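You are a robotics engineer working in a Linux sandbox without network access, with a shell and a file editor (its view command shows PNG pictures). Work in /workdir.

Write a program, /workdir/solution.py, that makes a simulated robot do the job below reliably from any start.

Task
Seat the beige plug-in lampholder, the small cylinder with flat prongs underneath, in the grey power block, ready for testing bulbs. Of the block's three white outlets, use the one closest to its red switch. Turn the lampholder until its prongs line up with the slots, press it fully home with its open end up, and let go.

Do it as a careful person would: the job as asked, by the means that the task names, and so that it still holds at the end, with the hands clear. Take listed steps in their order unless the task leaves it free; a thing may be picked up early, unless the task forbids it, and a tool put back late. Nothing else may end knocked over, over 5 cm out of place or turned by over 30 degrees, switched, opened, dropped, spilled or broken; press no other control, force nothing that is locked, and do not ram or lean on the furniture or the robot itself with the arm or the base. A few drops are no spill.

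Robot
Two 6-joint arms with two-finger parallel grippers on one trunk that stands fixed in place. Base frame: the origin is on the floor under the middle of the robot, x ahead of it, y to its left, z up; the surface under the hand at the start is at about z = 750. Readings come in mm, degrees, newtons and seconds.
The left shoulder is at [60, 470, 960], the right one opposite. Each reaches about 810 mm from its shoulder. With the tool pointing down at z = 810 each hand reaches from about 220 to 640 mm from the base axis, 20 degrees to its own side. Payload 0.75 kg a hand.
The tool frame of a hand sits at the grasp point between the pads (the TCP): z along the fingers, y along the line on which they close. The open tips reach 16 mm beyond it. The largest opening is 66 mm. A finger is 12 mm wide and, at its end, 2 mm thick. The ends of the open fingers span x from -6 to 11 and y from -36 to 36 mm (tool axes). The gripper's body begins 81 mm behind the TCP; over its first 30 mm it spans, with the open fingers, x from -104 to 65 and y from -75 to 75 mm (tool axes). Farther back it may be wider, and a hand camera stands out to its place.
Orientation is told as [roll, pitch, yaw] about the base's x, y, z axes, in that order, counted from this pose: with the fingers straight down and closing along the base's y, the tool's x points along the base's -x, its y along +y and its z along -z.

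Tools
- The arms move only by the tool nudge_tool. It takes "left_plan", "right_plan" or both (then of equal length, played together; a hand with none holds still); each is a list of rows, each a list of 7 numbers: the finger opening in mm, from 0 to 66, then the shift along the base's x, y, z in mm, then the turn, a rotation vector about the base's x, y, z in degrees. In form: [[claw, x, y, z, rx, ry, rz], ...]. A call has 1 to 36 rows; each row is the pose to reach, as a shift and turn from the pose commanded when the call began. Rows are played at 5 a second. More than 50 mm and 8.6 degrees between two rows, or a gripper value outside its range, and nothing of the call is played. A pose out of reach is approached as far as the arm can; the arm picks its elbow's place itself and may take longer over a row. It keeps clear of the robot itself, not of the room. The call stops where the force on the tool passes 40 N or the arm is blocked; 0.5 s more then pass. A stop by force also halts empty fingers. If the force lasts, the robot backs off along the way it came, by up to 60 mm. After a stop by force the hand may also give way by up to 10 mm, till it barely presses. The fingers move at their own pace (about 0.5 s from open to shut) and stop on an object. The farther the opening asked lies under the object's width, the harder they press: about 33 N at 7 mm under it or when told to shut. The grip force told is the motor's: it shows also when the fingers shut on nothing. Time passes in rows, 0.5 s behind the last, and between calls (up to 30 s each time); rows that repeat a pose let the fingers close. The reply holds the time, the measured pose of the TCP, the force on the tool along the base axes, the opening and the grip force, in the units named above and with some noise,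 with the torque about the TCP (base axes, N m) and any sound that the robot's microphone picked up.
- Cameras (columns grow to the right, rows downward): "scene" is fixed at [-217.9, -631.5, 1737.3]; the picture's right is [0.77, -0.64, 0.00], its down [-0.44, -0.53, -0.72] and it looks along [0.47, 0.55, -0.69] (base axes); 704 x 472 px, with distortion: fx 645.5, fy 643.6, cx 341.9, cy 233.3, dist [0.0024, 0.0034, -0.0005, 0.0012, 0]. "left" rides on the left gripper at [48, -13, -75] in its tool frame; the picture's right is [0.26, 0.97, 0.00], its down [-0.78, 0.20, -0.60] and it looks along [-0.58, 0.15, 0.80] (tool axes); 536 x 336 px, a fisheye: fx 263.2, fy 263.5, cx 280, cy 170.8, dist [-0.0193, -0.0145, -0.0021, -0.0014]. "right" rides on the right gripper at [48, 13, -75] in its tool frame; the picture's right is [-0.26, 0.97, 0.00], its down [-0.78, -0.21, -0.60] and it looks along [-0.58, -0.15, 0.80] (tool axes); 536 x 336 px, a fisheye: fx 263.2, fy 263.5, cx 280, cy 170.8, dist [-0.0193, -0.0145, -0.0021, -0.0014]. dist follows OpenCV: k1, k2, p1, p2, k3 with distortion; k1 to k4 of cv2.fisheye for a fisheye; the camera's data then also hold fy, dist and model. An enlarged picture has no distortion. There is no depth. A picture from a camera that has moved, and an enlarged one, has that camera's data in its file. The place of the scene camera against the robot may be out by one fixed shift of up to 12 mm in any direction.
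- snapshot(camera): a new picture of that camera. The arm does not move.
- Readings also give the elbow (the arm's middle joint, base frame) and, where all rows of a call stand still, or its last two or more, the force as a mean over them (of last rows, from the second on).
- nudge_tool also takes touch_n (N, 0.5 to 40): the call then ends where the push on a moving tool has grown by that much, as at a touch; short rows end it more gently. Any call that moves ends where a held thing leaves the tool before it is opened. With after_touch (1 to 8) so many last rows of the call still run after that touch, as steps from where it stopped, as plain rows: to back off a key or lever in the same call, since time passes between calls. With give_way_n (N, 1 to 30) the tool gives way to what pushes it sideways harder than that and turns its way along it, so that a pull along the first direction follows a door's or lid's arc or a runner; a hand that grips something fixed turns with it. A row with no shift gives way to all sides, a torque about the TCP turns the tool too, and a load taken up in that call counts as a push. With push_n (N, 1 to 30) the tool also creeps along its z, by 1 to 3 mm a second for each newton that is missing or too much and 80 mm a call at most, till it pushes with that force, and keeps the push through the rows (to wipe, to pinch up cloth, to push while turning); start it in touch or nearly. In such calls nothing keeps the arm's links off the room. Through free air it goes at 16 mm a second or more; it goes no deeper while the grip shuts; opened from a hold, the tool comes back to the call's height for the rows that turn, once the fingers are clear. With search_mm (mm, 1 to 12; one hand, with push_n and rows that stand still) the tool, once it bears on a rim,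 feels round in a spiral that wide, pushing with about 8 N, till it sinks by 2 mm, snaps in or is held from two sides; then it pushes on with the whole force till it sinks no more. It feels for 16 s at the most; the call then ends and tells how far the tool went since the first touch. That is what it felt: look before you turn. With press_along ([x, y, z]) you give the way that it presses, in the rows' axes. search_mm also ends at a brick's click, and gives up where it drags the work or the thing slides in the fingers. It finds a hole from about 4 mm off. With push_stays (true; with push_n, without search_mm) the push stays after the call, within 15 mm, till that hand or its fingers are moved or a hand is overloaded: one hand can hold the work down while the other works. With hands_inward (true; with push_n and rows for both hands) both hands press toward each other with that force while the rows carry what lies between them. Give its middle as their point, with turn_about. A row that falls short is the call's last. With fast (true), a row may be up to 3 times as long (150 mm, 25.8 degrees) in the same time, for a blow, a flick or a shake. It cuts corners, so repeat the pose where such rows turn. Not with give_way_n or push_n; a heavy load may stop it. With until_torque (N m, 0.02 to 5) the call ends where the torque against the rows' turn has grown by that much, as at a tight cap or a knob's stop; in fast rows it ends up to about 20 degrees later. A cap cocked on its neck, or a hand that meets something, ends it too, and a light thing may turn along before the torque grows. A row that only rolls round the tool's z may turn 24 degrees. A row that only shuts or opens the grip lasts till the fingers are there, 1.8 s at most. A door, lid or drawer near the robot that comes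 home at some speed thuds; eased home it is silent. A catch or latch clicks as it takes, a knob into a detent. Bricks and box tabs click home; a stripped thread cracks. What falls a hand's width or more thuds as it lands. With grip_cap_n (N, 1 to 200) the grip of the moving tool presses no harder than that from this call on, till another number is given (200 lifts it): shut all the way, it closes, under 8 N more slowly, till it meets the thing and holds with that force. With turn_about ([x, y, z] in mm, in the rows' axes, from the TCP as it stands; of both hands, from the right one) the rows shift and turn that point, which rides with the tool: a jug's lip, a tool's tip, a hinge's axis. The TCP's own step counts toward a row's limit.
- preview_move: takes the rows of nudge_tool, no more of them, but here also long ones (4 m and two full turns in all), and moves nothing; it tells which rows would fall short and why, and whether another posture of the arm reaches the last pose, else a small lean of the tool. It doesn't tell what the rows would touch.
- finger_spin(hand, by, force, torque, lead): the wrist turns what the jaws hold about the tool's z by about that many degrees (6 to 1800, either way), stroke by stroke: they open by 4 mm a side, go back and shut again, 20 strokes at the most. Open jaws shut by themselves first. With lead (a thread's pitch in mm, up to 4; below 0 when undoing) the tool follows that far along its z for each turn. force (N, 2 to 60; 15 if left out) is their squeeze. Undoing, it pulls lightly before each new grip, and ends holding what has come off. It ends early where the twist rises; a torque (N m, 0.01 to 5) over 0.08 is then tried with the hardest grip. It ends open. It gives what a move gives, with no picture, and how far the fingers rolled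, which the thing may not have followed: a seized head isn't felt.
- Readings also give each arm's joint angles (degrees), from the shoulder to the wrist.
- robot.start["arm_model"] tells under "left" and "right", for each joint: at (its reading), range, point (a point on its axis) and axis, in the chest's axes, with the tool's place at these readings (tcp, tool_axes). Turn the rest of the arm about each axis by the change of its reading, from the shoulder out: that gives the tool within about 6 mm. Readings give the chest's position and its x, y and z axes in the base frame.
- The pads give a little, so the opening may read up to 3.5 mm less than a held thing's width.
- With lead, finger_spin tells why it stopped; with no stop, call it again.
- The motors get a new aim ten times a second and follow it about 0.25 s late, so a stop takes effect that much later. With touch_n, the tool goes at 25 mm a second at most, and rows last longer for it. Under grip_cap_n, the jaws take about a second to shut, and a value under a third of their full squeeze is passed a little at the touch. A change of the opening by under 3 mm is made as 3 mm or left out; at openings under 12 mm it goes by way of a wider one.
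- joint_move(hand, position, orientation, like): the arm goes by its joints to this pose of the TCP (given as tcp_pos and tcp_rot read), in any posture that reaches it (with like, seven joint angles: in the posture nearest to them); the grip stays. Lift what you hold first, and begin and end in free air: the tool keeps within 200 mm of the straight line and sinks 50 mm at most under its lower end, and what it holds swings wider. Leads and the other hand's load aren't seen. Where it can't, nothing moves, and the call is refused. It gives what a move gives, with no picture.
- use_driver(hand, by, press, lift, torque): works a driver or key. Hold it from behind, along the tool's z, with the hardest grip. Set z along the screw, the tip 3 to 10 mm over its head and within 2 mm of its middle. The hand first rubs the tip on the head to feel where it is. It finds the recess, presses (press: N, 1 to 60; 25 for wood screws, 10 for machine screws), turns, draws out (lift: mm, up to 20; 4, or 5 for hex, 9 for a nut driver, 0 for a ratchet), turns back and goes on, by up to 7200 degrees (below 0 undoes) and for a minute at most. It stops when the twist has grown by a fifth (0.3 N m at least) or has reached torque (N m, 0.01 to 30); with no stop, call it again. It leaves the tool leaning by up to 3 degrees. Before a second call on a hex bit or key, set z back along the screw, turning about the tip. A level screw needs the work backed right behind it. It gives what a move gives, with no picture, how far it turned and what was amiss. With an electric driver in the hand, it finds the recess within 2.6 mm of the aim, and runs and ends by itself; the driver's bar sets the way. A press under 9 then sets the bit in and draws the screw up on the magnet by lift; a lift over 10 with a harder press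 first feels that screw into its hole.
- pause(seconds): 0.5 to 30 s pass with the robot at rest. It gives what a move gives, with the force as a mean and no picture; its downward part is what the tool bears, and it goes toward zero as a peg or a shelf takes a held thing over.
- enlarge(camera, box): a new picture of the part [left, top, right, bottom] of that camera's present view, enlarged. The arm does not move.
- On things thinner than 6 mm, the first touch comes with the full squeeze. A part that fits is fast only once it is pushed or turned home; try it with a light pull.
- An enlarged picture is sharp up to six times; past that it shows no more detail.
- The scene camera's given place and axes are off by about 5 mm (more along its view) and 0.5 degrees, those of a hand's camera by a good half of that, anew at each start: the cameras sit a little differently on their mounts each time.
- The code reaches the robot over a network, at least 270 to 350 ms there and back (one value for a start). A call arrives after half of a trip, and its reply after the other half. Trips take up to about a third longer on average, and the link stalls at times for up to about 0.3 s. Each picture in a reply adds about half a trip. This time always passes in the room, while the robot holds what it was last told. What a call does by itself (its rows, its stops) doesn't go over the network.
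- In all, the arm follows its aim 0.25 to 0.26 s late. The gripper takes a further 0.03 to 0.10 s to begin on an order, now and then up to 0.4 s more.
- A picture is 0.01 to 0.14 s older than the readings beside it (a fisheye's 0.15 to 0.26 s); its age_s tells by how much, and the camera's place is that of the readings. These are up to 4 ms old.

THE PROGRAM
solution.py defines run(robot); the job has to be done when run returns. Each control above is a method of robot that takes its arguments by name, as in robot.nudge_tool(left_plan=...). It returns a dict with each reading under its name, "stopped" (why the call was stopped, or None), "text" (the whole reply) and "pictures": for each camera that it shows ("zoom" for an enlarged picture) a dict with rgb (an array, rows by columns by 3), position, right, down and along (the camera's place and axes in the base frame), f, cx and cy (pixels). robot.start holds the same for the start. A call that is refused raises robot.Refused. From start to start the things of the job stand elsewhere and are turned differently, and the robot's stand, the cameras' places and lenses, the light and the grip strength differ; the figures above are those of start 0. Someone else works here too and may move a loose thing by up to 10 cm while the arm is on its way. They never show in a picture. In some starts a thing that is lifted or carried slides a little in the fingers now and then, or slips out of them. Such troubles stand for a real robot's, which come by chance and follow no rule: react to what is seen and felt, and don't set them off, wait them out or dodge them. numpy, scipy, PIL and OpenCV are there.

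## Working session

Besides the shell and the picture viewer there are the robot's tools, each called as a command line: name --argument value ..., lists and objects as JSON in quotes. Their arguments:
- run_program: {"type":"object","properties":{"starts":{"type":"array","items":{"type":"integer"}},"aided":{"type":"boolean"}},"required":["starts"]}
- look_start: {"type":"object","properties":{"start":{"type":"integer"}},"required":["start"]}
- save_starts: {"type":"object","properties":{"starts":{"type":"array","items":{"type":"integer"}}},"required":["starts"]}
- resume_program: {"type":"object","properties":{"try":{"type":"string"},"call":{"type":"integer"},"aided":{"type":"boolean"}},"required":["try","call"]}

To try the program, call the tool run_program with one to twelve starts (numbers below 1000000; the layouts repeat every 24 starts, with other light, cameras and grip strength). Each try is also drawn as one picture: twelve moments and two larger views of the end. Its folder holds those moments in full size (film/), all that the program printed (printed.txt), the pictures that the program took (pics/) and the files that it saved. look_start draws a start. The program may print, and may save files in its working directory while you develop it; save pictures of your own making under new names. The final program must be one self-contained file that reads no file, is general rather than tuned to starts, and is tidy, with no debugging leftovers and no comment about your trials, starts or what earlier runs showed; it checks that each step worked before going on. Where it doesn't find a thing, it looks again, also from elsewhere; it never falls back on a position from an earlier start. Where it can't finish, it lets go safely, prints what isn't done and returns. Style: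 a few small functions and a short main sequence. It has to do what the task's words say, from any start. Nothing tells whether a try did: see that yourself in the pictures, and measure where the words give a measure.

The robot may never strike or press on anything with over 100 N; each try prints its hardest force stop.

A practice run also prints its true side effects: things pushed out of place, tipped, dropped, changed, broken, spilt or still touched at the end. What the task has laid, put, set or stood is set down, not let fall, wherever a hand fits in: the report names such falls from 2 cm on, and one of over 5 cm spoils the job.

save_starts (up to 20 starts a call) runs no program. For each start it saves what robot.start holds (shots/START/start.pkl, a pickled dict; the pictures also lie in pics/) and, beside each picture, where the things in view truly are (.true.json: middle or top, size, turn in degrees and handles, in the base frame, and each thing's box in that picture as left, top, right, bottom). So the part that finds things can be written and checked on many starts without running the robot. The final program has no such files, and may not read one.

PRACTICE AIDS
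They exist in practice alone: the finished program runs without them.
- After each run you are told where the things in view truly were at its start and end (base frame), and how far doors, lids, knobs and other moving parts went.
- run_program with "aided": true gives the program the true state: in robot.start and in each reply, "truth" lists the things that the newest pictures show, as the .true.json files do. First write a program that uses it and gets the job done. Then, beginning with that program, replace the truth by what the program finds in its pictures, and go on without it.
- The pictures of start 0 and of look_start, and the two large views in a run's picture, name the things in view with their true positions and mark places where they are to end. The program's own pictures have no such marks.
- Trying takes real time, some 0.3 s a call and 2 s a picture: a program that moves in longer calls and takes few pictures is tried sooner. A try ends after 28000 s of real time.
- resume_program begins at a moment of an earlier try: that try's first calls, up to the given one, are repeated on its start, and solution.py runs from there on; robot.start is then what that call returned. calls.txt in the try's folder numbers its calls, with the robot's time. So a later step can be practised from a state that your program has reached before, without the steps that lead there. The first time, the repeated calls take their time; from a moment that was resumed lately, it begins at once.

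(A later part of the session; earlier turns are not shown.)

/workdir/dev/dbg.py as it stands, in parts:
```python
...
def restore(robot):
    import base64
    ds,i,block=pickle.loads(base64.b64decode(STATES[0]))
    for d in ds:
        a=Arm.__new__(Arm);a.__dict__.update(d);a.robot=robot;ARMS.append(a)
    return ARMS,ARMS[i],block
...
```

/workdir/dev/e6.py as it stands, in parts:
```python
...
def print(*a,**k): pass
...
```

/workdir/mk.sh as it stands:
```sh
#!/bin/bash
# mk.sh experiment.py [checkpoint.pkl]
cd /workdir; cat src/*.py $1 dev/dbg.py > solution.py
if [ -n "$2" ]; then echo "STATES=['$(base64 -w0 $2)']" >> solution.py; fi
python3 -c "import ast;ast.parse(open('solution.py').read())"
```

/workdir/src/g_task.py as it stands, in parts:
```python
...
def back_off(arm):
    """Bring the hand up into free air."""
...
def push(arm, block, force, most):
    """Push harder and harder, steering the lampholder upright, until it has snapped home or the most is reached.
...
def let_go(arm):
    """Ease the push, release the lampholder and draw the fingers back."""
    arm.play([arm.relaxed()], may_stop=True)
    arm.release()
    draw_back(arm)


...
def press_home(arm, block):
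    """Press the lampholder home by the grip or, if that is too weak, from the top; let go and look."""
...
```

```bash
cd /workdir; cat src/f_plan.py src/g_task.py
```

```text
# ---------------------------------------------------------------- choosing the grasp

# Tool poses in the lampholder's frame, by the fingers' lean from its axis.  Square grasps are made with the tips.
SIDE_GRASPS = {lean: leaning(GRIP - (4 if lean < 90 else 10, 0, 0), 0, lean) for lean in (53, 47, 60, 70, 90)}
END_GRASP = leaning((-24, 0, HEIGHT / 2), 0, 90) @ pose(turn=(0, 0, 90))    # for when it lies along a wall
APPROACH = ((7, 0, -101), (12, 0, -53), (7, 0, -22), (0, 0, 0))     # from the grasp, in tool axes
STAND = np.array([(-500, -1000, 0), (177, 1000, TABLE_Z + 85)])
BLOCK = np.array([[(-31, -200, -40), (31, 135, 0)], [(-18, -190, 0), (18, -30, 12)]])


def raised(T, height):
    return pose((0, 0, height)) @ T


def box_distance(points, box):
    outside = np.maximum(box[0] - points, points - box[1])
    return (norm(np.maximum(outside, 0), axis=1) + np.minimum(outside.max(1), 0)).min()


def clearance(tool, block):
    """Room (mm) that the gripper has to spare toward table, block and the robot's stand."""
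    body, tips = place(tool, GRIPPER), place(tool, FINGERTIPS)
    stand = box_distance(np.vstack([body, tips]), STAND)
    return min(body[:, 2].min() - TABLE_Z - 12, 4 * (tips[:, 2].min() - TABLE_Z + 2),
               stand, max(stand - 16, stand / 8),       # close to the stand only if need be
               *(box_distance(place(inv(block), body), box) for box in BLOCK),
               *(box_distance(place(inv(block), tips), box) + 8 for box in BLOCK))


def ease(arm, poses, block):
    """How comfortably an arm passes these tool poses; under 0 it can't."""
    room = min(clearance(T, block) for T in poses)
    return min(room, arm.margin(*poses)) if room > 0 else room


def way_in(seat, held):
    """Tool poses from a close look at the outlet down to the seated lampholder."""
    return [raised(seat @ inv(held), height) for height in (38, 0)]


def seating(arm, held, block):
    """The ease of plugging in what is held so, and which way round (a turn about the axis)."""
    return max(((ease(arm, way_in(block @ turn, held), block), turn)
                for turn in (pose(), pose(turn=(0, 0, 180)))), key=lambda option: option[0])


def way_to(grasp, azimuth):
    """Tool poses, in the lampholder's frame, that lead to a grasp from one side."""
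    return [pose(turn=(0, 0, azimuth)) @ grasp @ pose(shift) for shift in APPROACH]


def merit(arm, lamp, way, block, prongs_seen=True):
    """Under 0 for a grasp that can't be had, over 100 for one that also suits plugging in."""
    take = ease(arm, [lamp @ T for T in way], block)
    seat = seating(arm, inv(way[-1]), block)[0] if prongs_seen and take > 0 else take
    return 100 + min(take, seat, 20) + 0.05 * (take + seat) if min(take, seat) > 2 else min(take, 20)


def choose_grasp(arms, lamp, block, prongs_seen):
    """An arm and its way to the best grasp."""
    def options(grasp):
        for end, azimuth in itertools.product((pose(), END_FOR_END), range(0, 360, 5)):
            way = [end @ T for T in way_to(grasp, azimuth)]
            if (lamp @ way[-1])[2, 2] < -0.3 and clearance(lamp @ way[-1], block) > 0:
                yield from (((arm, way), merit(arm, lamp, way, block, prongs_seen)) for arm in arms)
    # Leaning fingers suit plugging in; upright ones can turn a lying lampholder farthest.
    roomy = [(choice, score - 0.4 * abs(lean - (53 if score > 100 else 90)))
             for lean, grasp in SIDE_GRASPS.items() for choice, score in options(grasp) if score > 2]
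    possible = roomy or [(choice, score) for grasp in (END_GRASP, *SIDE_GRASPS.values())
                         for choice, score in options(grasp) if score > 0]
    if not possible:
        raise Setback("no arm can reach the lampholder")
    return best_of(possible)[0]


def resting_place(arms, arm, block):
    """The tool pose that lays what is held before the block, so that a good grasp comes from above."""
    def worth(lamp):
        tool = lamp @ inv(arm.held)
        lay = ease(arm, [raised(tool, 60), tool], block)
        if lay <= 0:
            return lay
        way = way_to(SIDE_GRASPS[53], np.degrees(np.arctan2(-lamp[2, 1], -lamp[2, 0])))
        return min(lay, 8) + max(0, *(merit(other, lamp, way, block) for other in arms))
    spot = block[0, 3] - 115, 0, TABLE_Z + RADIUS
    options = [pose(spot, (0, 0, azimuth)) @ pose(turn=(0, -90, 0)) @ pose(np.negative(MIDDLE), (0, 0, roll))
               for azimuth in range(0, 360, 20) for roll in range(0, 360, 10)]
    return max(options, key=worth) @ inv(arm.held)


# ---------------------------------------------------------------- looking around

SAFE_Z = TABLE_Z + 165
WORK_AREA = grid(340, 2, (400, 20))[:, 45:-45] + (0, 0, TABLE_Z + 25)
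# Which arm looks from where: TCP x and y, azimuth and lean of the fingers.
LOOKOUTS = ((1, 330, -80, 15, -15), (0, 290, 80, 0, -30), (0, 290, 40, -30, -10),
            (1, 290, -40, 45, -10), (1, 330, -120, 0, -30), (0, 330, 160, 0, -30))


def draw_back(arm):
    """Draw the open fingers away from what lies between them."""
    arm.reach(moved(arm.pose, np.r_[-35 * arm.pose[:3, 2] + (0, 0, 12), 0, 0, 0]), tries=1)


def back_off(arm):
    """Bring the hand up into free air."""
    if arm.pose[2, 3] < SAFE_Z - 30:
        if arm.held is None:
            draw_back(arm)
            arm.claw = OPEN
        arm.reach(raised(arm.pose, SAFE_Z - arm.pose[2, 3]), tries=1)


def park(arm):
    home = leaning((350, 330 * arm.side, 1030), -20 * arm.side, 0)
    if norm(difference(arm.pose, home)) > 25:
        back_off(arm)
        arm.travel(home)


def swing(arms, arm, goal):
    """Bring one hand through free air to above a pose, with the other one out of its way."""
    back_off(arm)
    park(arms[arm is arms[0]])
    arm.travel(raised(goal, max(SAFE_Z - goal[2, 3], 0)))


def lookouts(arms):
    """Yield an arm and its picture from one high viewpoint after another."""
    for index, x, y, azimuth, lean in LOOKOUTS:
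        swing(arms, arms[index], leaning((x, y, 1010), azimuth, lean))
        yield arms[index], arms[index].snapshot()


def level(T, height):
    """A pose as it must truly be if it rests on something level: axis vertical or flat."""
    axis = T[:3, 2] * ((0, 0, 1) if abs(T[2, 2]) > 0.7 else (1, 1, 0))
    turn = Rotation.align_vectors([axis], [T[:3, 2]])[0].as_rotvec(degrees=True)
    return moved(T, np.r_[0, 0, height - T[2, 3], turn])


def resting(lamp, block):
    """The lampholder's pose as it must truly be: on the table or the block, and before the robot's stand."""
    over_block = box_distance(place(inv(block) @ lamp, [MIDDLE]) * (1, 1, 0), BLOCK[0]) <= 0
    height = PRONG_LENGTH if lamp[2, 2] > 0.7 else HEIGHT if lamp[2, 2] < -0.7 else RADIUS
    lamp = level(lamp, (FACE_Z if over_block else TABLE_Z) + height)
    return pose((max(0, STAND[1, 0] - place(lamp, BODY)[:, 0].min()), 0, 0)) @ lamp


def find_block(arms):
    frames = [pose((480, 0, FACE_Z), (0, 0, turn)) for turn in range(0, 360, 6)]
    for arm, pic in lookouts(arms):
        block = see_block(pic, balanced(pic, arm.cast, 0.8), frames, 200)
        if block is not None:
            return level(block, FACE_Z)
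    raise Setback("the power block is nowhere to be seen")


def beige_spots(pic, cast):
    """Places over the table that show a lampholder's worth of beige, the likeliest first."""
    score = cv2.blur(np.nan_to_num(sample(beige(balanced(pic, cast, 1)), project(pic, WORK_AREA))), (15, 15))
    for _ in range(3):
        _, best, _, (column, row) = cv2.minMaxLoc(score)
        if best > 0.4:
            yield WORK_AREA[row, column]
        cv2.circle(score, (column, row), 30, 0, -1)


def find_lampholder(arms):
    """The lampholder's pose, and whether its prongs showed."""
    for arm, pic in lookouts(arms):
        for spot in beige_spots(pic, arm.cast):
            lamp, quality, prongs = see_resting(arm.enlarge(spot, 55), arm.cast, spot, 55)
            if quality > 0.5:
                return lamp, lamp[2, 2] < 0.7 and prongs > PLAIN
    raise Setback("the lampholder is nowhere to be seen")


# ---------------------------------------------------------------- taking the lampholder

def look_again(arm, lamp, reach):
    """The lampholder as it shows now within reach (mm) of its last pose."""
    middle = place(lamp, MIDDLE)
    seen, quality, _ = see_resting(arm.enlarge(middle, reach), arm.cast, middle, reach)
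    if quality < 0.4:
        raise Setback("the lampholder is no longer where it was")
    return seen


def spin_between(a, b):
    """Turn (degrees, within +-90) about the axis of pose a that brings its prongs to those of pose b."""
    x, y, _ = a[:3, :3].T @ b[:3, 0]
    return (np.degrees(np.arctan2(y, x)) + 90) % 180 - 90


def close_in(arm, lamp, block, way, stops):
    """Go to these stops of a way toward the lampholder, looking at each.

    Returns the last sight of it, and that pose without any turn about its axis (None if the way no longer suits)."""
    for stop in stops:
        arm.reach(lamp @ way[stop])
        seen = look_again(arm, lamp if stop else look_again(arm, lamp, 110), 50)
        if seen[:3, 2] @ lamp[:3, 2] < 0.85 or stop and norm(seen[:3, 3] - lamp[:3, 3]) > 20:
            return seen, None
        turn = Rotation.align_vectors([seen[:3, 2]], [lamp[:3, 2]])[0].as_rotvec(degrees=True)
        lamp = moved(lamp, np.r_[seen[:3, 3] - lamp[:3, 3], turn])
        if stop < 2 and ease(arm, [resting(lamp, block) @ T for T in way], block) < -4:
            return seen, None
    return seen, lamp


def see_near(arm, start):
    """A close picture, and in it the pose of the lampholder, which is known to within some mm."""
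    pic = arm.enlarge(start[:3, 3], 45)
    rgb = balanced(pic, arm.cast, 1.2)
    lamp, quality = best_of(fit_body(pic, rgb, [start], (8, 8, 8, 10, 10, 10), guide) for guide in (None, beige(rgb)))
    if quality < 0.3 or arm.claw == SHUT and arm.width < 25:
        raise Setback("the lampholder does not show where it should be")
    return pic, lamp


def see_held(arm, end_known=True):
    """Measure anew how the lampholder sits in the hand; returns the picture."""
    pic, lamp = see_near(arm, arm.pose @ arm.held)
    rgb = balanced(pic, arm.cast, 1.2)
    if not end_known:
        lamp = fit_ends(pic, rgb, lamp, PLAIN)[0]
    lamp = lamp @ pose(turn=(0, 0, spin_between(lamp, fit_prongs(pic, rgb, lamp)[0])))
    arm.held = inv(arm.pose) @ fit_whole(pic, rgb, lamp)
    return pic


def take(arms, block):
    """Find and lift the lampholder; returns the arm that has it."""
    seen, prongs_seen = find_lampholder(arms)
    for attempt in range(5):
        lamp = resting(seen, block)
        arm, way = choose_grasp(arms, lamp, block, prongs_seen)
        swing(arms, arm, lamp @ way[0])
        seen, lamp = close_in(arm, lamp, block, way, (0, 1))
        if lamp is not None and prongs_seen and (abs(spin_between(lamp, seen)) < 15 or attempt > 2):
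            by_ends = abs(way[-1][2, 1]) > 0.5
            arm.claw = OPEN if lamp[2, 2] > 0.7 or by_ends else AJAR
            seen, lamp = close_in(arm, lamp, block, way, (2, 3))
            if lamp is not None:
                arm.reach(lamp @ way[-1], 2)
                arm.grip(SHUT, inv(arm.pose) @ seen)
                arm.reach(raised(arm.pose, 55), tries=1)
                see_held(arm, end_known=False)
                return arm
        prongs_seen = True
    raise Setback("the lampholder keeps eluding the hand")


def lay_down(arms, arm, block):
    """Lay the lampholder on the table, to be taken anew."""
    tool = resting_place(arms, arm, block)
    swing(arms, arm, tool)
    arm.reach(raised(tool, 55))
    arm.reach(raised(tool, 25), tries=1)
    if not arm.play([raised(arm.command, -70)], may_stop=True, row_mm=4, touch_n=4):
        raise Setback("the table was not felt")
    arm.release()
    back_off(arm)


# ---------------------------------------------------------------- plugging in

def hidden(arm, pic, lamp, grow):
    """Mask of what the lampholder and the fingers hide."""
    return cover(pic, lamp, BODY, *PRONGS, grow=grow) | cover(pic, arm.pose, *FINGERS, grow=grow)


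def around(arm, pic, lamp):
    """A picture with the lampholder and the fingers blanked out."""
    rgb = balanced(pic, arm.cast, 0.8)
    rgb[hidden(arm, pic, lamp, 4)] = np.nan
    return rgb


def see_both(arm, block):
    """Measure the hovering lampholder and the block in one close picture; returns the block's pose."""
    pic = see_held(arm)
    block = refit_block(pic, around(arm, pic, arm.pose @ arm.held), block)
    if block is None:
        raise Setback("the outlet does not show under the lampholder")
    return block


def see_plugged(arm, block, lamp):
    """Measure anew where the block is and the lampholder on it; too little shows to tell their turns.

    Returns both poses and the gap (mm) between them."""
    pic, seen = see_near(arm, lamp)
    block = fit_block(pic, around(arm, pic, seen), block, (4, 4, 4, 0.1, 0.1, 0.1), (4, 3, 2, 1))[0]
    foot, eye = place(inv(block), [seen[:3, 3], pic["position"]])
    sight = foot - eye      # distance along the line of sight is the least certain: take it from the outlet
    gap = foot[2] - sight[2] * (foot[:2] @ sight[:2]) / (sight[:2] @ sight[:2])
    if gap < -3 or norm(foot[:2]) > 15:
        raise Setback("the lampholder is not on its outlet")
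    lamp = pose(place(seen, GRIP) - place(lamp, GRIP)) @ lamp
    if arm.held is not None:
        arm.held = inv(arm.pose) @ lamp
    return block, lamp, gap


def viewpoints(arm, block):
    """Tool poses near the one for plugging in, those first that best show both the outlets and the switch."""
    pic, tool = arm.snapshot(), block @ inv(arm.held)
    rows, columns = np.indices(pic["rgb"].shape[:2])
    sharp = (np.hypot(rows - pic["cy"], columns - pic["cx"]) < 0.9 * pic["f"]) & (rows > 15)
    free = (sharp & ~hidden(arm, pic, arm.pose @ arm.held, 15)).astype(np.float32)
    landmarks = [PLATE + (0, y, 0) for y in (*OUTLETS_Y, RESET[1], SWITCH[1])]

    def shown(view):
        points = place(arm.pose @ inv(view) @ block, landmarks)
        sizes = np.nansum(sample(free, project(pic, points)) / norm(points - pic["position"], axis=2), 1)
        return sizes[:3].sum() * sizes[3:].sum()
    views = [pose(shift) @ tool for shift in grid(120, 20).reshape(-1, 3) + (0, 0, 51)]
    return sorted((view for view in views if ease(arm, [view, tool], block) > 0), key=shown, reverse=True)


def carry_to_outlet(arms, arm, block):
    """Make sure of the outlet from the posture for plugging in; returns the block as seen from there."""
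    for view in viewpoints(arm, block)[:9:3]:
        swing(arms, arm, view)
        arm.reach(view)
        see_held(arm)
        pic = arm.snapshot()
        tilts = itertools.product(range(-6, 7, 3), range(-6, 7, 3), (-6, 0, 6))
        frames = [pose(pic["position"], tilt) @ pose(np.negative(pic["position"])) @ block for tilt in tilts]
        seen = see_block(pic, around(arm, pic, arm.pose @ arm.held), frames, 50)
        if seen is not None:
            arm.reach(way_in(seen, arm.held)[0])
            return see_both(arm, seen)
    raise Setback("the outlet is not where it was expected")


def tips_at(arm, block, position, tilt=0):
    """The tool pose that puts the prongs' tips at a position over the outlet, tilted along the slots."""
    return block @ pose(position, (0, tilt, 0)) @ inv(arm.held @ TIPS)


def slide_in(arm, block):
    """Slide the tilted prongs lightly across the slots, where their low corners catch, then along, where they drop in."""
    outward = np.r_[np.sign((block[:3, 3] - arm.shoulder) @ block[:3, :2]), 1]
    tilt = 6 * outward[0]
    for start, touch in ((-2, 0.8), (-3, 1.0), (-2, 1.3), (-1, 1.0), (-3, 1.6), (-2, 0.6)):
        for y, z in ((-8, 11), (-5, 4)):
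            arm.reach(tips_at(arm, block, outward * (start, y, z), tilt), 1, 1)
            block = see_both(arm, block)
        stops = (((start, -3, 0), (0, 0, -1), 4), ((start, 3, 0), (0, 0.5, -1), 10),
                 ((3, 0, 0), (0.7, 0.25, -1), 10), ((0, 0, -3), (0, 0, -3.5), 4))
        arm.glide([(tips_at(arm, block, outward * position, tilt), block[:3, :3] @ (outward * force) * touch, rows)
                   for position, force, rows in stops])
        block, _, gap = see_plugged(arm, block, arm.pose @ arm.held)
        if gap < PRONG_LENGTH - 1.8:
            return block
        arm.reach(raised(arm.pose, 15))
    raise Setback("the prongs do not find the slots")


def push(arm, block, force, most):
    """Push harder and harder, steering the lampholder upright, until it has snapped home or the most is reached.

    Returns the block as last seen and the gap left under the lampholder."""
    sideways, home = np.zeros(2), False
    while True:
        goal = tips_at(arm, block, (0, 0, (inv(block) @ arm.pose @ arm.held @ TIPS)[2, 3] - 1.5))
        arm.glide([(goal, block[:3, :3] @ np.r_[sideways, -force], 4)], may_stop=True)
        block, lamp, gap = see_plugged(arm, block, arm.pose @ arm.held)
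        if home or force >= most:
            return block, gap
        home, lean = "snap" in arm.heard, place(inv(block) @ lamp, GRIP)[:2]
        sideways = np.clip(sideways - 1.1 * lean * min(force / 12, 1), -14, 14)
        force += 3 if force < 18 or norm(lean) < 1.5 else 1.5


def insert(arms, arm, block):
    """Get the prongs well into their slots; returns the block as that arm sees it."""
    block, gap = push(arm, slide_in(arm, carry_to_outlet(arms, arm, block)), 3, 12)
    if gap > PRONG_LENGTH - 7:
        raise Setback("the prongs do not sink into the slots")
    return block


def let_go(arm):
    """Ease the push, release the lampholder and draw the fingers back."""
    arm.play([arm.relaxed()], may_stop=True)
    arm.release()
    draw_back(arm)


def bear_on_top(arm, block, gap, held):
    """Set the fingertips, leaning as in a grasp, on the lampholder's open end, where they cannot slide down."""
    tool = inv(pose((ON_TOP - place(held, (0, 0, HEIGHT))) * (1, 0, 1)) @ held)
    arm.claw = NARROW
    arm.reach(raised(block, gap + 14) @ tool, 1)
    block, lamp, _ = see_plugged(arm, block, raised(block, gap))
    arm.reach(lamp @ tool, 1, 2)
    arm.held = inv(arm.pose) @ lamp
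    return block


def press_home(arm, block):
    """Press the lampholder home by the grip or, if that is too weak, from the top; let go and look."""
    held, gap = arm.held, PRONG_LENGTH / 2
    for from_top in (False, True, True, True):
        with setbacks_told(arm.robot):
            if from_top:
                block = bear_on_top(arm, block, gap, held)
            block, gap = push(arm, block, 6 if from_top else 15, 33)
        with setbacks_told(arm.robot):
            let_go(arm)
            block, _, gap = see_plugged(arm, block, raised(block, gap))
            if gap < 1.5 and "snap" in arm.heard or gap < 0.5 and from_top:
                return
    raise Setback("the lampholder does not show fully home")


# ---------------------------------------------------------------- the job

def holder(arms):
    """The arm that still has the lampholder, if any; a hand that has lost it is opened."""
    for arm in arms:
        if arm.held is not None and arm.width < 25:
            arm.grip(OPEN)
    return next((arm for arm in arms if arm.held is not None), None)


def plug_in(robot, arms):
    """Fetch the lampholder and seat it.  Begin anew after each setback, with a fresh grasp if need be."""
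    block, misses = None, 0
    for tries_left in reversed(range(12)):
        with setbacks_told(robot):
            arm = holder(arms)
            if arm is None and tries_left > 1:
                block, misses = find_block(arms), 0
                arm = take(arms, block)
            if arm is None:
                break
            room, turn = seating(arm, arm.held, block)
            arm.held = arm.held @ turn
            if room > 0 and misses < 2 and tries_left > 1:
                misses += 1
                return press_home(arm, insert(arms, arm, block))
            lay_down(arms, arm, block)
        if any("snap" in arm.heard for arm in arms):
            raise Setback("the lampholder has snapped into the outlet, but was not seen to be fully home")
    raise Setback("the lampholder is not seated in the outlet")


def run(robot):
    arms = [Arm(robot, "left"), Arm(robot, "right")]
    try:
        plug_in(robot, arms)
        print("The lampholder is plugged in.")
    except Setback as trouble:
        print("Not done:", trouble)
    for arm in arms:
        with setbacks_told(robot):
            if arm.held is not None:
                let_go(arm)
            back_off(arm)
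```

```bash
cd /workdir; cat src/b_vision.py src/c_lamp.py src/d_block.py
```

```text
# ---------------------------------------------------------------- pictures

BODY = np.vstack([ring(RADIUS - 0.5), ring(RADIUS, 0.5), ring(RADIUS, HEIGHT - 1), ring(RADIUS - 1, HEIGHT)])
PRONGS = [corners((-3.1, y - 0.6, -PRONG_LENGTH), (3.1, y + 0.6, 0)) for y in (-PRONG_GAP, PRONG_GAP)]
MOUTH = ring(14, HEIGHT)
PLATE = rounded_square(18, 18, 6)
HOLES = [ring(2.5, count=12) + (-11.5, 0, 0)] + [
    rounded_square(3.95, 1.2, 0.1) + (0, y, 0) for y in (-PRONG_GAP, PRONG_GAP)]
YELLOW_BUTTON, BLACK_BUTTON = (corners((x - 4.9, -45.9, -0.7), (x + 4.9, -32.1, 4.8)) for x in (-10, 10))
ROCKER = place(pose((0, -97, 2), (-12, 0, 0)), corners((-9.3, -14.8, -4), (9.3, 14.8, 5.5))).clip((-99, -199, -0.7))


def colour_cast(pic):
    """Gains that make the mostly grey room look grey in this camera."""
    rgb = pic["rgb"].reshape(-1, 3).astype(np.float32)
    rgb = rgb[(rgb.min(1) > 20) & (rgb.max(1) < 245)]
    return np.median(rgb[:, 1:2] / rgb, 0)


def balanced(pic, cast, blur):
    rgb = pic["rgb"].astype(np.float32)
    rgb = np.where(rgb.min(2, keepdims=True) > 245, rgb, rgb * cast)
    return cv2.GaussianBlur(rgb, (0, 0), blur)


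def tints(rgb):
    """Redness and yellowness of each pixel, whatever its brightness."""
    log = np.log(rgb + 8)
    return log[..., 0] - log[..., 1], log[..., 1] - log[..., 2]


def ramp(value, low, high):
    return np.clip((value - low) / (high - low), 0, 1)


def beige(rgb):
    """How beige each pixel is.  Glare next to beige counts too; the yellows of brass and plastic do not."""
    red, yellow = tints(rgb)
    tint = ramp(yellow, 0.04, 0.10) * ramp(yellow, 0.6, 0.4) * ramp(red - yellow, 0.15, 0.05)
    return np.maximum(tint, ramp(rgb.max(2), 230, 245) * ramp(cv2.blur(tint, (41, 41)), 0.1, 0.25))


def sample(image, pixels):
    """Values at these pixels; NaN outside the picture."""
    return cv2.remap(image, pixels.astype(np.float32), None, cv2.INTER_LINEAR,
                     borderMode=cv2.BORDER_CONSTANT, borderValue=(np.nan,) * 3)


def hull(pic, T, points):
    """The points of a convex shape at pose T that form its outline in the picture."""
    pixels = project(pic, place(T, points)).astype(np.float32)
    return points[cv2.convexHull(pixels, clockwise=True, returnPoints=False)[:, 0]]


def cover(pic, T, *shapes, grow=0):
    """Mask of the pixels that convex shapes at pose T cover."""
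    mask = np.zeros(pic["rgb"].shape[:2], np.uint8)
    for points in shapes:
        pixels = project(pic, place(T, hull(pic, T, points))).clip(-1e4, 1e4)
        cv2.fillConvexPoly(mask, np.round(pixels * 8).astype(np.int32), 1, shift=3)
    return cv2.dilate(mask, None, iterations=grow) > 0


def along(polygon, spacing=1.0):
    """Evenly spaced points on a closed polygon, and its direction at each."""
    closed = np.vstack([polygon, polygon[:1]])
    length = np.r_[0, np.cumsum(norm(np.diff(closed, axis=0), axis=1))]
    marks = np.arange(spacing / 2, length[-1], spacing)
    points, ahead = (np.stack([np.interp(marks + d, length, c) for c in closed.T], 1) for d in (0, 0.05))
    return points, ahead - points


def fit_edges(pic, image, outline, start, reaches, leeway):
    """Move a pose until its outline lies on edges: of colour, or where a grey image falls outward.

    outline(T) gives points and directions in the thing's own frame, reaches how far (pixels)
    edges are sought in each round, leeway how far (mm, degrees) the pose may be from start.
    Returns the pose and how many outline points lie on an edge, of how many in view.
    """
    T, stiffness = start, np.diag(1 / np.square(np.asarray(leeway, float)))
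    for reach in reaches:
        points, directions = outline(T)
        pixels = project(pic, place(T, points))
        tangent = project(pic, place(T, points + directions)) - pixels
        normal = tangent[:, ::-1] * (-1, 1) / (norm(tangent, axis=1, keepdims=True) + 1e-9)
        offsets = np.linspace(-reach, reach, 41)
        profile = sample(image, pixels[:, None] + normal[:, None] * offsets[:, None])
        fall = np.nan_to_num(profile[:, :-4] - profile[:, 4:])
        if image.ndim == 3:
            fall, profile = norm(fall, axis=2), profile[..., 0]
        best = (fall * (1 - 0.5 * (offsets[2:-2] / reach) ** 2)).argmax(1)
        visible = np.isfinite(profile[:, 16:25]).all(1)
        if visible.sum() < 20:
            return start, 0, 0
        strength = fall[np.arange(len(best)), best] * visible
        trust = ramp(strength / (np.percentile(strength[visible], 75) + 1e-6), 0.1, 0.3)
        gap = offsets[2:-2][best]
        slopes = np.stack([((project(pic, place(moved(T, step), points)) - pixels) * normal).sum(1) * 10
                           for step in 0.1 * np.eye(6)], 1)
        step, spread = np.zeros(6), reach / 2
        for _ in range(5):
            weight = trust / (1 + ((gap - slopes @ step) / spread) ** 2) ** 2 / reach ** 2
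            step = np.linalg.solve(slopes.T * weight @ slopes + stiffness,
                                   slopes.T * weight @ gap + stiffness @ difference(T, start))
            spread = max(0.7 * spread, 1.0)
        T = moved(T, step)
    return T, int((trust * (abs(gap - slopes @ step) < 1.5)).sum()), int(visible.sum())


# ---------------------------------------------------------------- seeing the lampholder

MIDDLE = (0, 0, HEIGHT / 2)
TIPS = pose((0, 0, -PRONG_LENGTH))
END_FOR_END = pose((0, 0, HEIGHT), (180, 0, 0))
PLAIN = 10.0        # area (mm²) of brass from which the prongs count as seen


def best_of(scored):
    """Of pairs of a thing and its score, the one with the highest score."""
    return max(scored, key=lambda pair: pair[1])


def edge_colours(rgb):
    """Brightness and tints, scaled so that an edge in any of them counts alike."""
    red, yellow = tints(rgb)
    return np.dstack([np.log(rgb[..., 1] + 8), 2 * red, 4 * np.minimum(yellow, 0.25)])


def fit_body(pic, rgb, starts, leeway, guide=None):
    """Fit the body's outline from each start, first roughly to a guiding mask if there is one.

    Returns the best pose and how well (0 to 1) edges and colour suit it."""
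    def outline(T):
        return along(hull(pic, T, BODY))
    colour, edges, fits = beige(rgb), edge_colours(rgb), []
    for T in starts:
        if guide is not None:
            size = pic["f"] * RADIUS / norm(place(T, MIDDLE) - pic["position"])
            reaches = size * np.array([0.7, 0.6, 0.5, 0.35, 0.25, 0.15])
            T = fit_edges(pic, cv2.blur(guide, (7, 7)), outline, T, reaches, leeway)[0]
        T, found, visible = fit_edges(pic, edges, outline, T, (10, 7, 5, 4, 4), leeway)
        inside = cover(pic, T, BODY)
        plausible = norm(T[:3, 3] - starts[0][:3, 3]) < 110
        fits.append((T, plausible * found / (visible + 20) * colour[inside].sum() / (inside.sum() + 1)))
    return best_of(fits)


def fit_prongs(pic, rgb, T):
    """Turn the pose about its axis to where the prongs cover brass; returns it and that area (mm²)."""
    warmth, on_body = sum(tints(rgb)), cover(pic, T, BODY, grow=2)
    beside = warmth[cover(pic, T, np.vstack([ring(11), ring(11, -PRONG_LENGTH)])) & ~on_body]
    ground, warmest = np.percentile(np.r_[beside, 0], (25, 90)).clip(0.02)      # brass in shadow is faint
    brass = np.where(on_body, ramp(warmth, 0.4, 0.8),
                     ramp(warmth, ground, ground + np.clip(warmest - ground, 0.12, 0.4))) - 0.5
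    if place(inv(T), pic["position"])[2] > 0:
        brass[on_body] = 0
    turns = np.arange(0, 180, 2)
    scores = np.array([brass[cover(pic, T @ pose(turn=(0, 0, a)), *PRONGS)].sum() for a in turns])
    scores = sum(np.roll(scores, k) for k in (-1, 0, 1)) / 3
    pixel = norm(T[:3, 3] - pic["position"]) / pic["f"]
    return T @ pose(turn=(0, 0, turns[scores.argmax()])), 2 * scores.max() * pixel ** 2


def fit_ends(pic, rgb, T, needed):
    """Fit the prongs; at the other end if more of them shows there, and at least the needed area."""
    fit, other = fit_prongs(pic, rgb, T), fit_prongs(pic, rgb, T @ END_FOR_END)
    return other if other[1] > max(fit[1], needed) else fit


def fit_whole(pic, rgb, start):
    """Refine a pose on the outlines of body and prongs together."""
    def outline(T):
        parts = [along(hull(pic, T, BODY))]
        if place(inv(T), pic["position"])[2] > HEIGHT + 5:
            parts.append(along(MOUTH, 1.5))
        for prong, other in (PRONGS, PRONGS[::-1]):
            points, directions = along(hull(pic, T, prong), 0.3)
            free = sample(cover(pic, T, BODY, other, grow=3).astype(np.float32), project(pic, place(T, points))[None])[0] == 0
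            parts.append((points[free], directions[free]))
        return map(np.vstack, zip(*parts))
    return fit_edges(pic, edge_colours(rgb), outline, start, (5, 4, 3, 3), (3, 3, 3, 4, 4, 4))[0]


def ray(pic, pixel):
    """Unit vector through a pixel of an enlarged picture."""
    d = ((pixel[0] - pic["cx"]) * np.asarray(pic["right"]) + (pixel[1] - pic["cy"]) * np.asarray(pic["down"])
         + pic["f"] * np.asarray(pic["along"]))
    return d / norm(d)


def see_resting(pic, cast, near, reach):
    """Pose of the lampholder standing or lying within reach (mm) of a point, and how well body and prongs fit."""
    rgb = balanced(pic, cast, 1.2)
    distance = norm(near - pic["position"])
    colour = beige(rgb) * cover(pic, pose(near), np.vstack([ring(reach, -35), ring(reach, 35)]), grow=15)
    brightness = rgb[..., 1] / np.percentile(np.r_[rgb[..., 1][colour > 0.5], 255], 90)
    turns = [(0, 0, 0)] + [90 * d for d in ring(1, count=12)[:6]]
    fits = []
    for guide in colour, colour * ramp(brightness, 0.35, 0.55):     # the second is without the glow on things nearby
        blob = cv2.GaussianBlur(guide, (0, 0), 0.5 * pic["f"] * RADIUS / distance, borderType=cv2.BORDER_CONSTANT)
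        centre = pic["position"] + distance * ray(pic, cv2.minMaxLoc(blob)[3])
        starts = [pose(centre, turn) @ pose(np.negative(MIDDLE)) for turn in turns]
        fits.append(fit_body(pic, rgb, starts, (60, 60, 60, 6, 6, 20), guide))
    T, quality = best_of(fits)
    T, prongs = fit_ends(pic, rgb, T, PLAIN if T[2, 2] > 0.7 else -np.inf)
    return T, quality, prongs


# ---------------------------------------------------------------- seeing the block

def grid(half, step, middle=(0, 0)):
    """Points of a level square; columns run along x, rows along y."""
    marks = np.arange(-half, half + 1, step, dtype=np.float32)
    x, y = np.meshgrid(marks + middle[0], marks + middle[1])
    return np.dstack([x, y, 0 * x])


def contrast(brightness):
    """How much brighter each place is than its surroundings; 0 where it is unknown (NaN)."""
    known = np.isfinite(brightness).astype(np.float32)
    values = np.nan_to_num(brightness)
    around = cv2.blur(values, (13, 13)) / (cv2.blur(known, (13, 13)) + 1e-6)
    return np.clip((values - around) / 0.2, -1, 1) * known


def block_pattern():
    """The block's top from above, 2 mm a pixel: white outlets, red switch, yellow button."""
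    x, y, _ = np.moveaxis(grid(126, 2)[:, 50:-50], 2, 0)
    plates = sum((abs(x) < 18) & (abs(y - middle) < 18) for middle in OUTLETS_Y).astype(np.float32)
    red = (abs(x - SWITCH[0]) < 10) & (abs(y - SWITCH[1]) < 15)
    yellow = (abs(x - RESET[0]) < 8) & (abs(y - RESET[1]) < 8)
    return np.dstack([contrast(plates), 3 * red, 8 * yellow]).astype(np.float32)


def block_marks(rgb):
    red, yellow = tints(rgb)
    return np.dstack([ramp(red - yellow, 0.2, 0.5), ramp(yellow - red, 0.15, 0.4)])


def match_block(pic, rgb, frames, reach):
    """A few distinct block poses, within reach (mm) of these frames, that suit its pattern best."""
    brightness, marks, pattern = np.log(rgb[..., 1] + 8), block_marks(rgb), block_pattern()
    points = grid(reach + 126, 2)[:, 50:-50]
    matches = []
    for frame in frames:
        face, above = (project(pic, place(frame, points + (0, 0, z))) for z in (0, 5))
        view = np.dstack([contrast(sample(brightness, face)), np.nan_to_num(sample(marks, above))])
        _, score, _, spot = cv2.minMaxLoc(cv2.matchTemplate(view, pattern, cv2.TM_CCORR))
        matches.append((score, frame @ pose((2 * spot[0] - reach, 2 * spot[1] - reach, 0))))
    distinct = []
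    for _, T in sorted(matches, key=lambda match: -match[0]):
        if all(norm(project(pic, T[:3, 3]) - project(pic, other[:3, 3])) > 6 for other in distinct):
            distinct.append(T)
    return distinct[:5]


def fit_block(pic, rgb, start, leeway, reaches_mm):
    """Fit the edges of outlets, buttons and switch; returns the pose and the length of edge (mm) found."""
    def outline(T, flat=(PLATE,)):
        polygons = [polygon + (0, y, 0) for y in OUTLETS_Y for polygon in flat]
        polygons += [hull(pic, T, ROCKER), hull(pic, T, YELLOW_BUTTON), hull(pic, T, BLACK_BUTTON)[::-1]]
        return map(np.vstack, zip(*map(along, polygons)))

    def details(T):
        return outline(T, [PLATE] + [hole[::-1] for hole in HOLES])
    image = np.log(rgb[..., 0] + 8) + 0.5 * block_marks(rgb).sum(2)
    scale = pic["f"] / norm(start[:3, 3] - pic["position"])
    T = fit_edges(pic, image, outline, start, scale * np.array(reaches_mm), leeway)[0]
    return fit_edges(pic, image, details, T, (5, 4, 3, 3), leeway)[:2]


def agreement(pic, rgb, T):
    """How many spots along the outlets' rims are brighter inside than outside at this pose, and how many are not."""
    rim, brightness = along(PLATE, 2)[0], np.log(rgb[..., 0] + 8)
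    inner, outer = (sample(brightness, project(pic, place(T, [rim * scale + (0, y, 0) for y in OUTLETS_Y])))
                    for scale in (0.92, 1.06))
    return (inner - outer > 0.08).sum(), (inner - outer <= 0.08).sum()


def see_block(pic, rgb, frames, reach):
    """The block's pose, or None.  The red switch, or the yellow button before it, must show in its place."""
    marks, best = block_marks(rgb), (120, None)
    for start in match_block(pic, rgb, frames, reach):
        T, _ = fit_block(pic, rgb, start, (30, 30, 30, 4, 4, 6), (8, 6, 4, 3, 2))
        shown = sum(np.nan_to_num(sample(marks, project(pic, place(T, grid(5, 1) + spot))))[..., k].mean() > 0.4
                    for k, spot in enumerate((SWITCH, RESET)))
        good, bad = agreement(pic, rgb, T)
        score = good - bad / 2 + 40 * shown
        if shown and score > best[0]:
            best = score, T
    return best[1]


def refit_block(pic, rgb, block):
    """The block's pose in a close picture, sought from many starts around its last one; None if it does not show."""
    def score(fit):
        good, bad = agreement(pic, rgb, fit[0])
        return good - bad + 0.3 * fit[1] - 2.5 * norm(difference(block, fit[0])[3:])
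    best, cube = block, np.array(list(itertools.product((0, -1, 1), repeat=3)))
    for shift, turn in ((8, 0), (0, 4), (4, 0)):
        starts = [moved(best, step) for step in np.c_[shift * cube, turn * cube]]
        best, _ = max((fit_block(pic, rgb, T, (8, 8, 8, 3, 3, 3), (6, 4, 3, 2, 1)) for T in starts), key=score)
    best, _ = fit_block(pic, rgb, best, (5, 5, 5, 2, 2, 2), (1, 1))
    good, bad = agreement(pic, rgb, best)
    return best if good > max(2 * bad, 20) else None
```

```bash
cd /workdir; cat dev/dbg.py; echo ------; cat dev/e_wall.py; echo ------; cat dev/e_top.py; echo -----; cat s.sh d.sh f.sh v.sh; ls runs | tail -20
```

```text
# ---- development only
import pickle, traceback
np.set_printoptions(suppress=True, precision=1, linewidth=200)
CALLS=[0];LOG=[];TRUTH={};VERB=open('verbose.txt','w')
def say(*a): print(*a,file=VERB,flush=True)
class Proxy:
    def __init__(s,r): s._r=r;s.start=r.start;s.Refused=r.Refused
    def __getattr__(s,n):
        f=getattr(s._r,n)
        def g(**k):
            CALLS[0]+=1
            try: o=f(**k)
            except s._r.Refused as e: say('   ',CALLS[0],'REFUSED',n,np.round(k.get('like',0)),e);raise
            for t in o.get('truth') or []: TRUTH[t['name']]=t
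            if 'time' in o:
                h=k.get('hand') or ('left' if 'left_plan' in k else 'right')
                last=k.get(h+'_plan',[None])[-1]
                say('   ',CALLS[0],n[:5],h[0],o['time'],'step',None if last is None else np.round(last,1),{a:b for a,b in k.items() if 'plan' not in a and a not in('hand','like','orientation','position')} or '','->',o[h+'_tcp_pos'],o[h+'_tcp_rot'],'q',[round(a) for a in o[h+'_joint angles']],'F',o[h+'_contact_force'],'w',o[h+'_width'],o['stopped'] or '','HEARD '+o['heard'] if o.get('heard') else '')
                LOG.append(('move',h,n,k,{a:b for a,b in o.items() if a not in('pictures',)}))
            elif n=='snapshot': LOG.append(('snapshot',o['pictures'][k['camera']],lamp_truth()))
            return o
        return g
def lamp_truth():
    t=TRUTH.get('plug-in lampholder');return t and (t['centre'],t['yaw'],t['tilt'])
def short(x):
    if isinstance(x,np.ndarray) and x.shape==(4,4): return f"[{x[:3,3]} z{np.round(x[:3,2]*100)} yaw{np.degrees(np.arctan2(x[1,1],x[0,1])):.0f}]"
    if isinstance(x,(tuple,list)): return ' '.join(short(y) for y in x)
    if isinstance(x,Arm): return x.name
    if isinstance(x,dict): return 'pic'
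    if isinstance(x,(float,np.floating)): return f'{x:.2f}'
    return str(x)
def trace(name,keep=False):
    f=globals()[name]
    def g(*a,**k):
        before=a[0].held if name=='see_held' else None
        try: r=f(*a,**k)
        except Setback as e: say(name,'SETBACK',e);raise
        shown={'choose_grasp':lambda:(r[0],a[1]@r[1][-1],a[3],'take',ease(r[0],[a[1]@T for T in r[1]],a[2]),'seat',_seating(r[0],inv(r[1][-1]),a[2])[0]),'see_held':lambda:(r,a[0].held)}.get(name,lambda:r)()
        say(name,short(shown),*(('truth',lamp_truth()) if keep else ()))
        if keep: LOG.append((name,[x for x in a if isinstance(x,(dict,tuple,int)) or isinstance(x,np.ndarray) and x.size<20]+([before,a[0].cast] if name=='see_held' else []),shown,lamp_truth()))
        return r
    globals()[name]=g
_seating=seating
for n in ['see_resting','see_held']: trace(n,True)
for n in ['find_block','find_lampholder','choose_grasp','take','lay_down','insert','carry_to_outlet','slide_in','press_home']: trace(n)
PICS=[]
_enl=Arm.enlarge
def enl(arm,*a):
    p=_enl(arm,*a);PICS.append(p);return p
Arm.enlarge=enl
def keepblock(name):
    f=globals()[name]
    def g(*a):
        r=f(*a);T=r[0] if isinstance(r,tuple) else r
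        pic=a[0] if name=='see_block' else PICS[-1]
        if T is not None: LOG.append(('fit_block',[pic,a[1] if name!='see_block' else T]+([name,a[0].cast,None if a[0].held is None else a[0].pose@a[0].held] if name!='see_block' else [name,a[1]]),(T,0),lamp_truth()))
        say('fit_block',name,short(T));return r
    globals()[name]=g
for n in ['see_both','see_plugged','see_block']: keepblock(n)
_see_both=see_both;_plugged=see_plugged;_fit_body=fit_body
def see_both(arm,block):
    block=_see_both(arm,block);r=inv(block)@arm.pose@arm.held@TIPS
    say('REL tips',r[:3,3],'rot',difference(pose(),r)[3:],'lag',np.delete(arm.angles(arm.command)-arm.angles(arm.pose),2),lamp_truth())
    return block
def see_plugged(arm,block,lamp):
    block,lamp,d=_plugged(arm,block,lamp)
    say('DEPTH %.1f'%(PRONG_LENGTH-d),'off',place(inv(block)@lamp,GRIP)[:2],'grip',place(inv(arm.pose)@lamp,GRIP),lamp_truth());return block,lamp,d
ARMS=[]
_init=Arm.__init__
def init(s,*a): _init(s,*a);ARMS.append(s)
Arm.__init__=init
def checkpoint(arm,block,name):
    say('CHECKPOINT',name,CALLS[0])
    pickle.dump(([{k:v for k,v in a.__dict__.items() if k!='robot'} for a in ARMS],ARMS.index(arm),block),open(name+'.pkl','wb'))
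def restore(robot):
    import base64
    ds,i,block=pickle.loads(base64.b64decode(STATES[0]))
    for d in ds:
        a=Arm.__new__(Arm);a.__dict__.update(d);a.robot=robot;ARMS.append(a)
    return ARMS,ARMS[i],block
_slide=slide_in
def slide_in(arm,block):
    block=_slide(arm,block);checkpoint(arm,block,'slid');return block
_run=run
def run(robot):
    try: _run(Proxy(robot))
    except Exception: print(traceback.format_exc()[-700:]);say(traceback.format_exc())
    finally: pickle.dump(LOG,open('log.pkl','wb'))
------


def true_lamp(arm):
    arm.enlarge(arm.pose[:3, 3], 100)
    return lamp_truth()


def run(robot):
    """Lay the lampholder near the stand, shove it there, then do the job."""
    arms = [Arm(robot, "left"), Arm(robot, "right")]
    block = find_block(arms)
    arm = take(arms, block)
    az = ANGLES[int(abs(robot.start['left_tcp_pos'][0] * 10)) % len(ANGLES)]
    opts = [pose((232, y, TABLE_Z + RADIUS), (0, 0, a)) @ pose(turn=(0, -90, 0)) @ pose(np.negative(MIDDLE), (0, 0, roll)) @ inv(arm.held)
            for y in (-60, 0, 60) for a in (az, az + 180, -az, 180 - az) for roll in range(0, 360, 10)]
    tool = max(opts, key=lambda T: ease(arm, [raised(T, 60), T], block))
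    globals()['resting_place'], keep = (lambda *a: tool), resting_place
    lamp = tool @ arm.held
    lay_down(arms, arm, block)
    globals()['resting_place'] = keep
    say('LAID', az, true_lamp(arm))
    c = np.array(lamp_truth()[0])
    start = leaning((c[0] + 60, c[1] + 0, TABLE_Z + 26), 0, -20)
    swing(arms, arm, start)
    arm.grip(20.)
    arm.reach(raised(start, 40))
    m = place(look_again(arm, lamp, 90), MIDDLE)
    start[:3, 3] = m + (55, 0, 8)
    arm.reach(start)
    start[:3, 3] = m + (20 - (c[0] - 197), 0, 8)
    arm.play([start], may_stop=True, row_mm=2.5, touch_n=6)
    back_off(arm)
    say('WALL', true_lamp(arm), 'call', CALLS[0])
    print('WALL', az, lamp_truth(), 'call', CALLS[0])
    for a in arms: park(a)
    RUN0(robot, arms)


def RUN0(robot, arms):
    try:
        plug_in(robot, arms)
        print("The lampholder is plugged in.")
    except Setback as trouble:
        print("Not done:", trouble)
    for arm in arms:
        back_off(arm)
ANGLES = (90, 60, 90, 35)
------


def steer(arm, block, force, steps=22):
    sideways = np.zeros(2)
    for step in range(steps):
        goal = tips_at(arm, block, (0, 0, (inv(block) @ arm.pose @ arm.held @ TIPS)[2, 3] - 1.5))
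        say('force', force, sideways)
        arm.glide([(goal, block[:3, :3] @ np.r_[sideways, -force], 4)], may_stop=True)
        block, lamp, gap = see_plugged(arm, block, arm.pose @ arm.held)
        if 'snap' in arm.heard: break
        off = place(inv(block) @ lamp, GRIP)[:2]
        sideways = np.clip(sideways - 1.2 * off * min(force / 12, 1), -20, 20)
        force = min(force + (4 if force < 12 else 2.5 if norm(off) < 1.3 else 0.5), 33)
    return block, gap


def run(robot):
    arms, arm, block = restore(robot)
    block, gap = push(arm, block, (3, 6, 9, 12))
    held = arm.held
    let_go(arm)
    block, lamp, gap = see_plugged(arm, block, raised(block, gap))
    tool = inv(held)
    ahead = tool[:3, 2] * (1, 1, 0) / norm(tool[:2, 2])
    tool = pose(4 * ahead + (0, 0, HEIGHT - 6) - place(tool, (6, 0, 16)) * 1 + (place(tool, (0,0,0)) @ np.cross((0,0,1), ahead)) * np.cross((0,0,1), ahead)) @ tool
    arm.reach(lamp @ raised(pose(-20 * ahead) @ tool, 20), tries=1)
    arm.grip(14.0)
    arm.reach(lamp @ raised(tool, 14), 1)
    arm.snapshot()
    block, lamp, gap = see_plugged(arm, block, lamp)
    arm.reach(lamp @ raised(tool, 3), 1)
    arm.snapshot()
    arm.held = inv(arm.pose) @ lamp
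    block, gap = steer(arm, block, 4)
    arm.snapshot()
    robot.enlarge(camera='scene', box=[300, 130, 460, 250])
    arm.play([arm.relaxed()], may_stop=True)
    arm.held = None
    arm.reach(raised(arm.pose, 20), tries=1)
    block, lamp, gap = see_plugged(arm, block, raised(block, gap))
-----
#!/bin/bash
# one-line story per run
for d in /workdir/runs/$1; do echo -n "$(basename $d): "; awk '
/^choose_grasp (left|right)/{printf "g(%s) ",substr($2,1,1)}
/^take (left|right)/{printf "TAKEN "}
/^lay_down None/{printf "LAID "}
/^REL/{r++}
/^slide_in \[/{printf "slid(%d) ",r;r=0;n=0}
/^DEPTH/{n++}
/HEARD/{sub(/.*HEARD /,"");printf "%s@%d ",$0,n+1}
/^(take|insert|press_home|lay_down|find_block) SETBACK/{sub(/ SETBACK/,":");printf "{%s} ",substr($0,1,60)}
/^press_home None/{printf "HOME(%d) ",n}
/Error/{printf "%s ",$0}
END{print ""}' $d/verbose.txt; done
#!/bin/bash
# pushes: force reading, depth, offset, grip point, truth
awk '/^slide_in \[/{f=1} f' /workdir/runs/$1/verbose.txt | grep 'nudge\|^DEPTH' | sed 's/.*nudge.* F \[/F[/; s/\.0\([],]\)/\1/g; s/   */ /g; s/in row.*/ /; s/\[ /[/g; s/DEPTH//' | awk '/^F/{l=$0;next} {print l,$0}' | cut -c1-150
#!/bin/bash
grep '^force\|nudge\|^DEPTH' /workdir/runs/$1/verbose.txt | sed 's/.*nudge.* F \[/F[/; s/\.0\([],]\)/\1/g; s/   */ /g; s/in row.*/ /; s/\[ /[/g; s/DEPTH//; s/force//' | awk '/^F/{l=$0;next} /off/{print f,l,$0;next} {f=$0}' | cut -c1-170
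#!/bin/bash
grep -v '^see_held\|^fit_block' /workdir/runs/$1/verbose.txt | grep "${2:-.}" | uniq | cut -c1-220 | sed 's/   */ /g'
038_start26
038_start28
039_start20
040_start20
041_start20
042_start12
042_start20
042_start22
042_start28
042_start7
043_start22
043_start46
043_start50
043_start52
043_start62
043_start64
044_start20
044_start3
044_start46
044_start7
```

```bash
cd /workdir; cat > dev/e_top2.py <<'EOF'


def run(robot):
    """The grip's push is cut short, so that the press from the top has to do the job."""
    arms, arm, block = restore(robot)
    block, gap = push(arm, block, 3, 12)
    real = push
    calls = []
    def weak(arm, block, force, most):
        calls.append(1)
        return real(arm, block, force, 15 if len(calls) == 1 else most)
    globals()['push'] = weak
    try:
        press_home(arm, block)
        print('home', len(calls))
    except Setback as e:
        print('Not done', e)
    for a in arms:
        if a.held is not None: let_go(a)
        back_off(a)
EOF
./mk.sh dev/e_top2.py runs/038_start20/slid.pkl; grep CHECKPOINT runs/04[34]*/verbose.txt runs/042*/verbose.txt; ./s.sh '04[234]*'
```

```text
runs/043_start22/verbose.txt:CHECKPOINT slid 45
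runs/043_start46/verbose.txt:CHECKPOINT slid 49
runs/043_start50/verbose.txt:CHECKPOINT slid 46
runs/043_start52/verbose.txt:CHECKPOINT slid 53
runs/043_start62/verbose.txt:CHECKPOINT slid 79
runs/043_start64/verbose.txt:CHECKPOINT slid 50
runs/044_start20/verbose.txt:CHECKPOINT slid 134
runs/044_start7/verbose.txt:CHECKPOINT slid 113
runs/042_start12/verbose.txt:CHECKPOINT slid 44
runs/042_start20/verbose.txt:CHECKPOINT slid 42
runs/042_start28/verbose.txt:CHECKPOINT slid 195
runs/042_start7/verbose.txt:CHECKPOINT slid 41
042_start12: g(l) g(l) TAKEN slid(3) snap@11 HOME(13) 
042_start20: g(r) g(r) TAKEN slid(3) snap@11 HOME(13) 
042_start22: g(l) g(r) {take: the lampholder is no longer where it was} g(l) {take: no arm can reach the lampholder} g(l) {take: no arm can reach the lampholder} g(l) {take: no arm can reach the lampholder} g(l) {take: no arm can reach the lampholder} g(l) {take: no arm can reach the lampholder} g(l) {take: no arm can reach the lampholder} g(l) {take: no arm can reach the lampholder} g(l) {take: no arm can reach the lampholder} g(l) {take: no arm can reach the lampholder} 
042_start28: g(l) {take: the lampholder is no longer where it was} g(l) TAKEN LAID g(l) {take: stopped in row 7 (left hand): the held thing left the } g(l) {take: stopped in row 6 (left hand): the held thing left the } g(l) g(l) TAKEN LAID g(r) TAKEN slid(3) snap@10 HOME(12) 
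042_start7: g(r) g(r) TAKEN slid(3) snap@9 HOME(11) 
043_start22: g(l) g(l) TAKEN slid(3) snap@13 HOME(15) 
043_start46: g(l) g(l) TAKEN slid(3) snap@10 HOME(12) 
043_start50: g(l) g(r) TAKEN slid(3) snap@10 HOME(12) 
043_start52: g(l) g(l) TAKEN slid(3) snap@10 HOME(12) 
043_start62: g(l) g(r) TAKEN LAID g(r) TAKEN slid(3) snap@8 HOME(10) 
043_start64: g(r) g(r) TAKEN slid(3) snap@10 HOME(12) 
044_start20: g(r) g(r) TAKEN LAID g(r) TAKEN LAID g(l) TAKEN slid(3) snap@10 HOME(12) 
044_start3: g(l) g(l) TAKEN LAID 
044_start46: g(l) g(l) TAKEN LAID 
044_start7: g(r) g(r) TAKEN LAID g(r) TAKEN LAID g(l) TAKEN slid(3) snap@12 HOME(14) 
```

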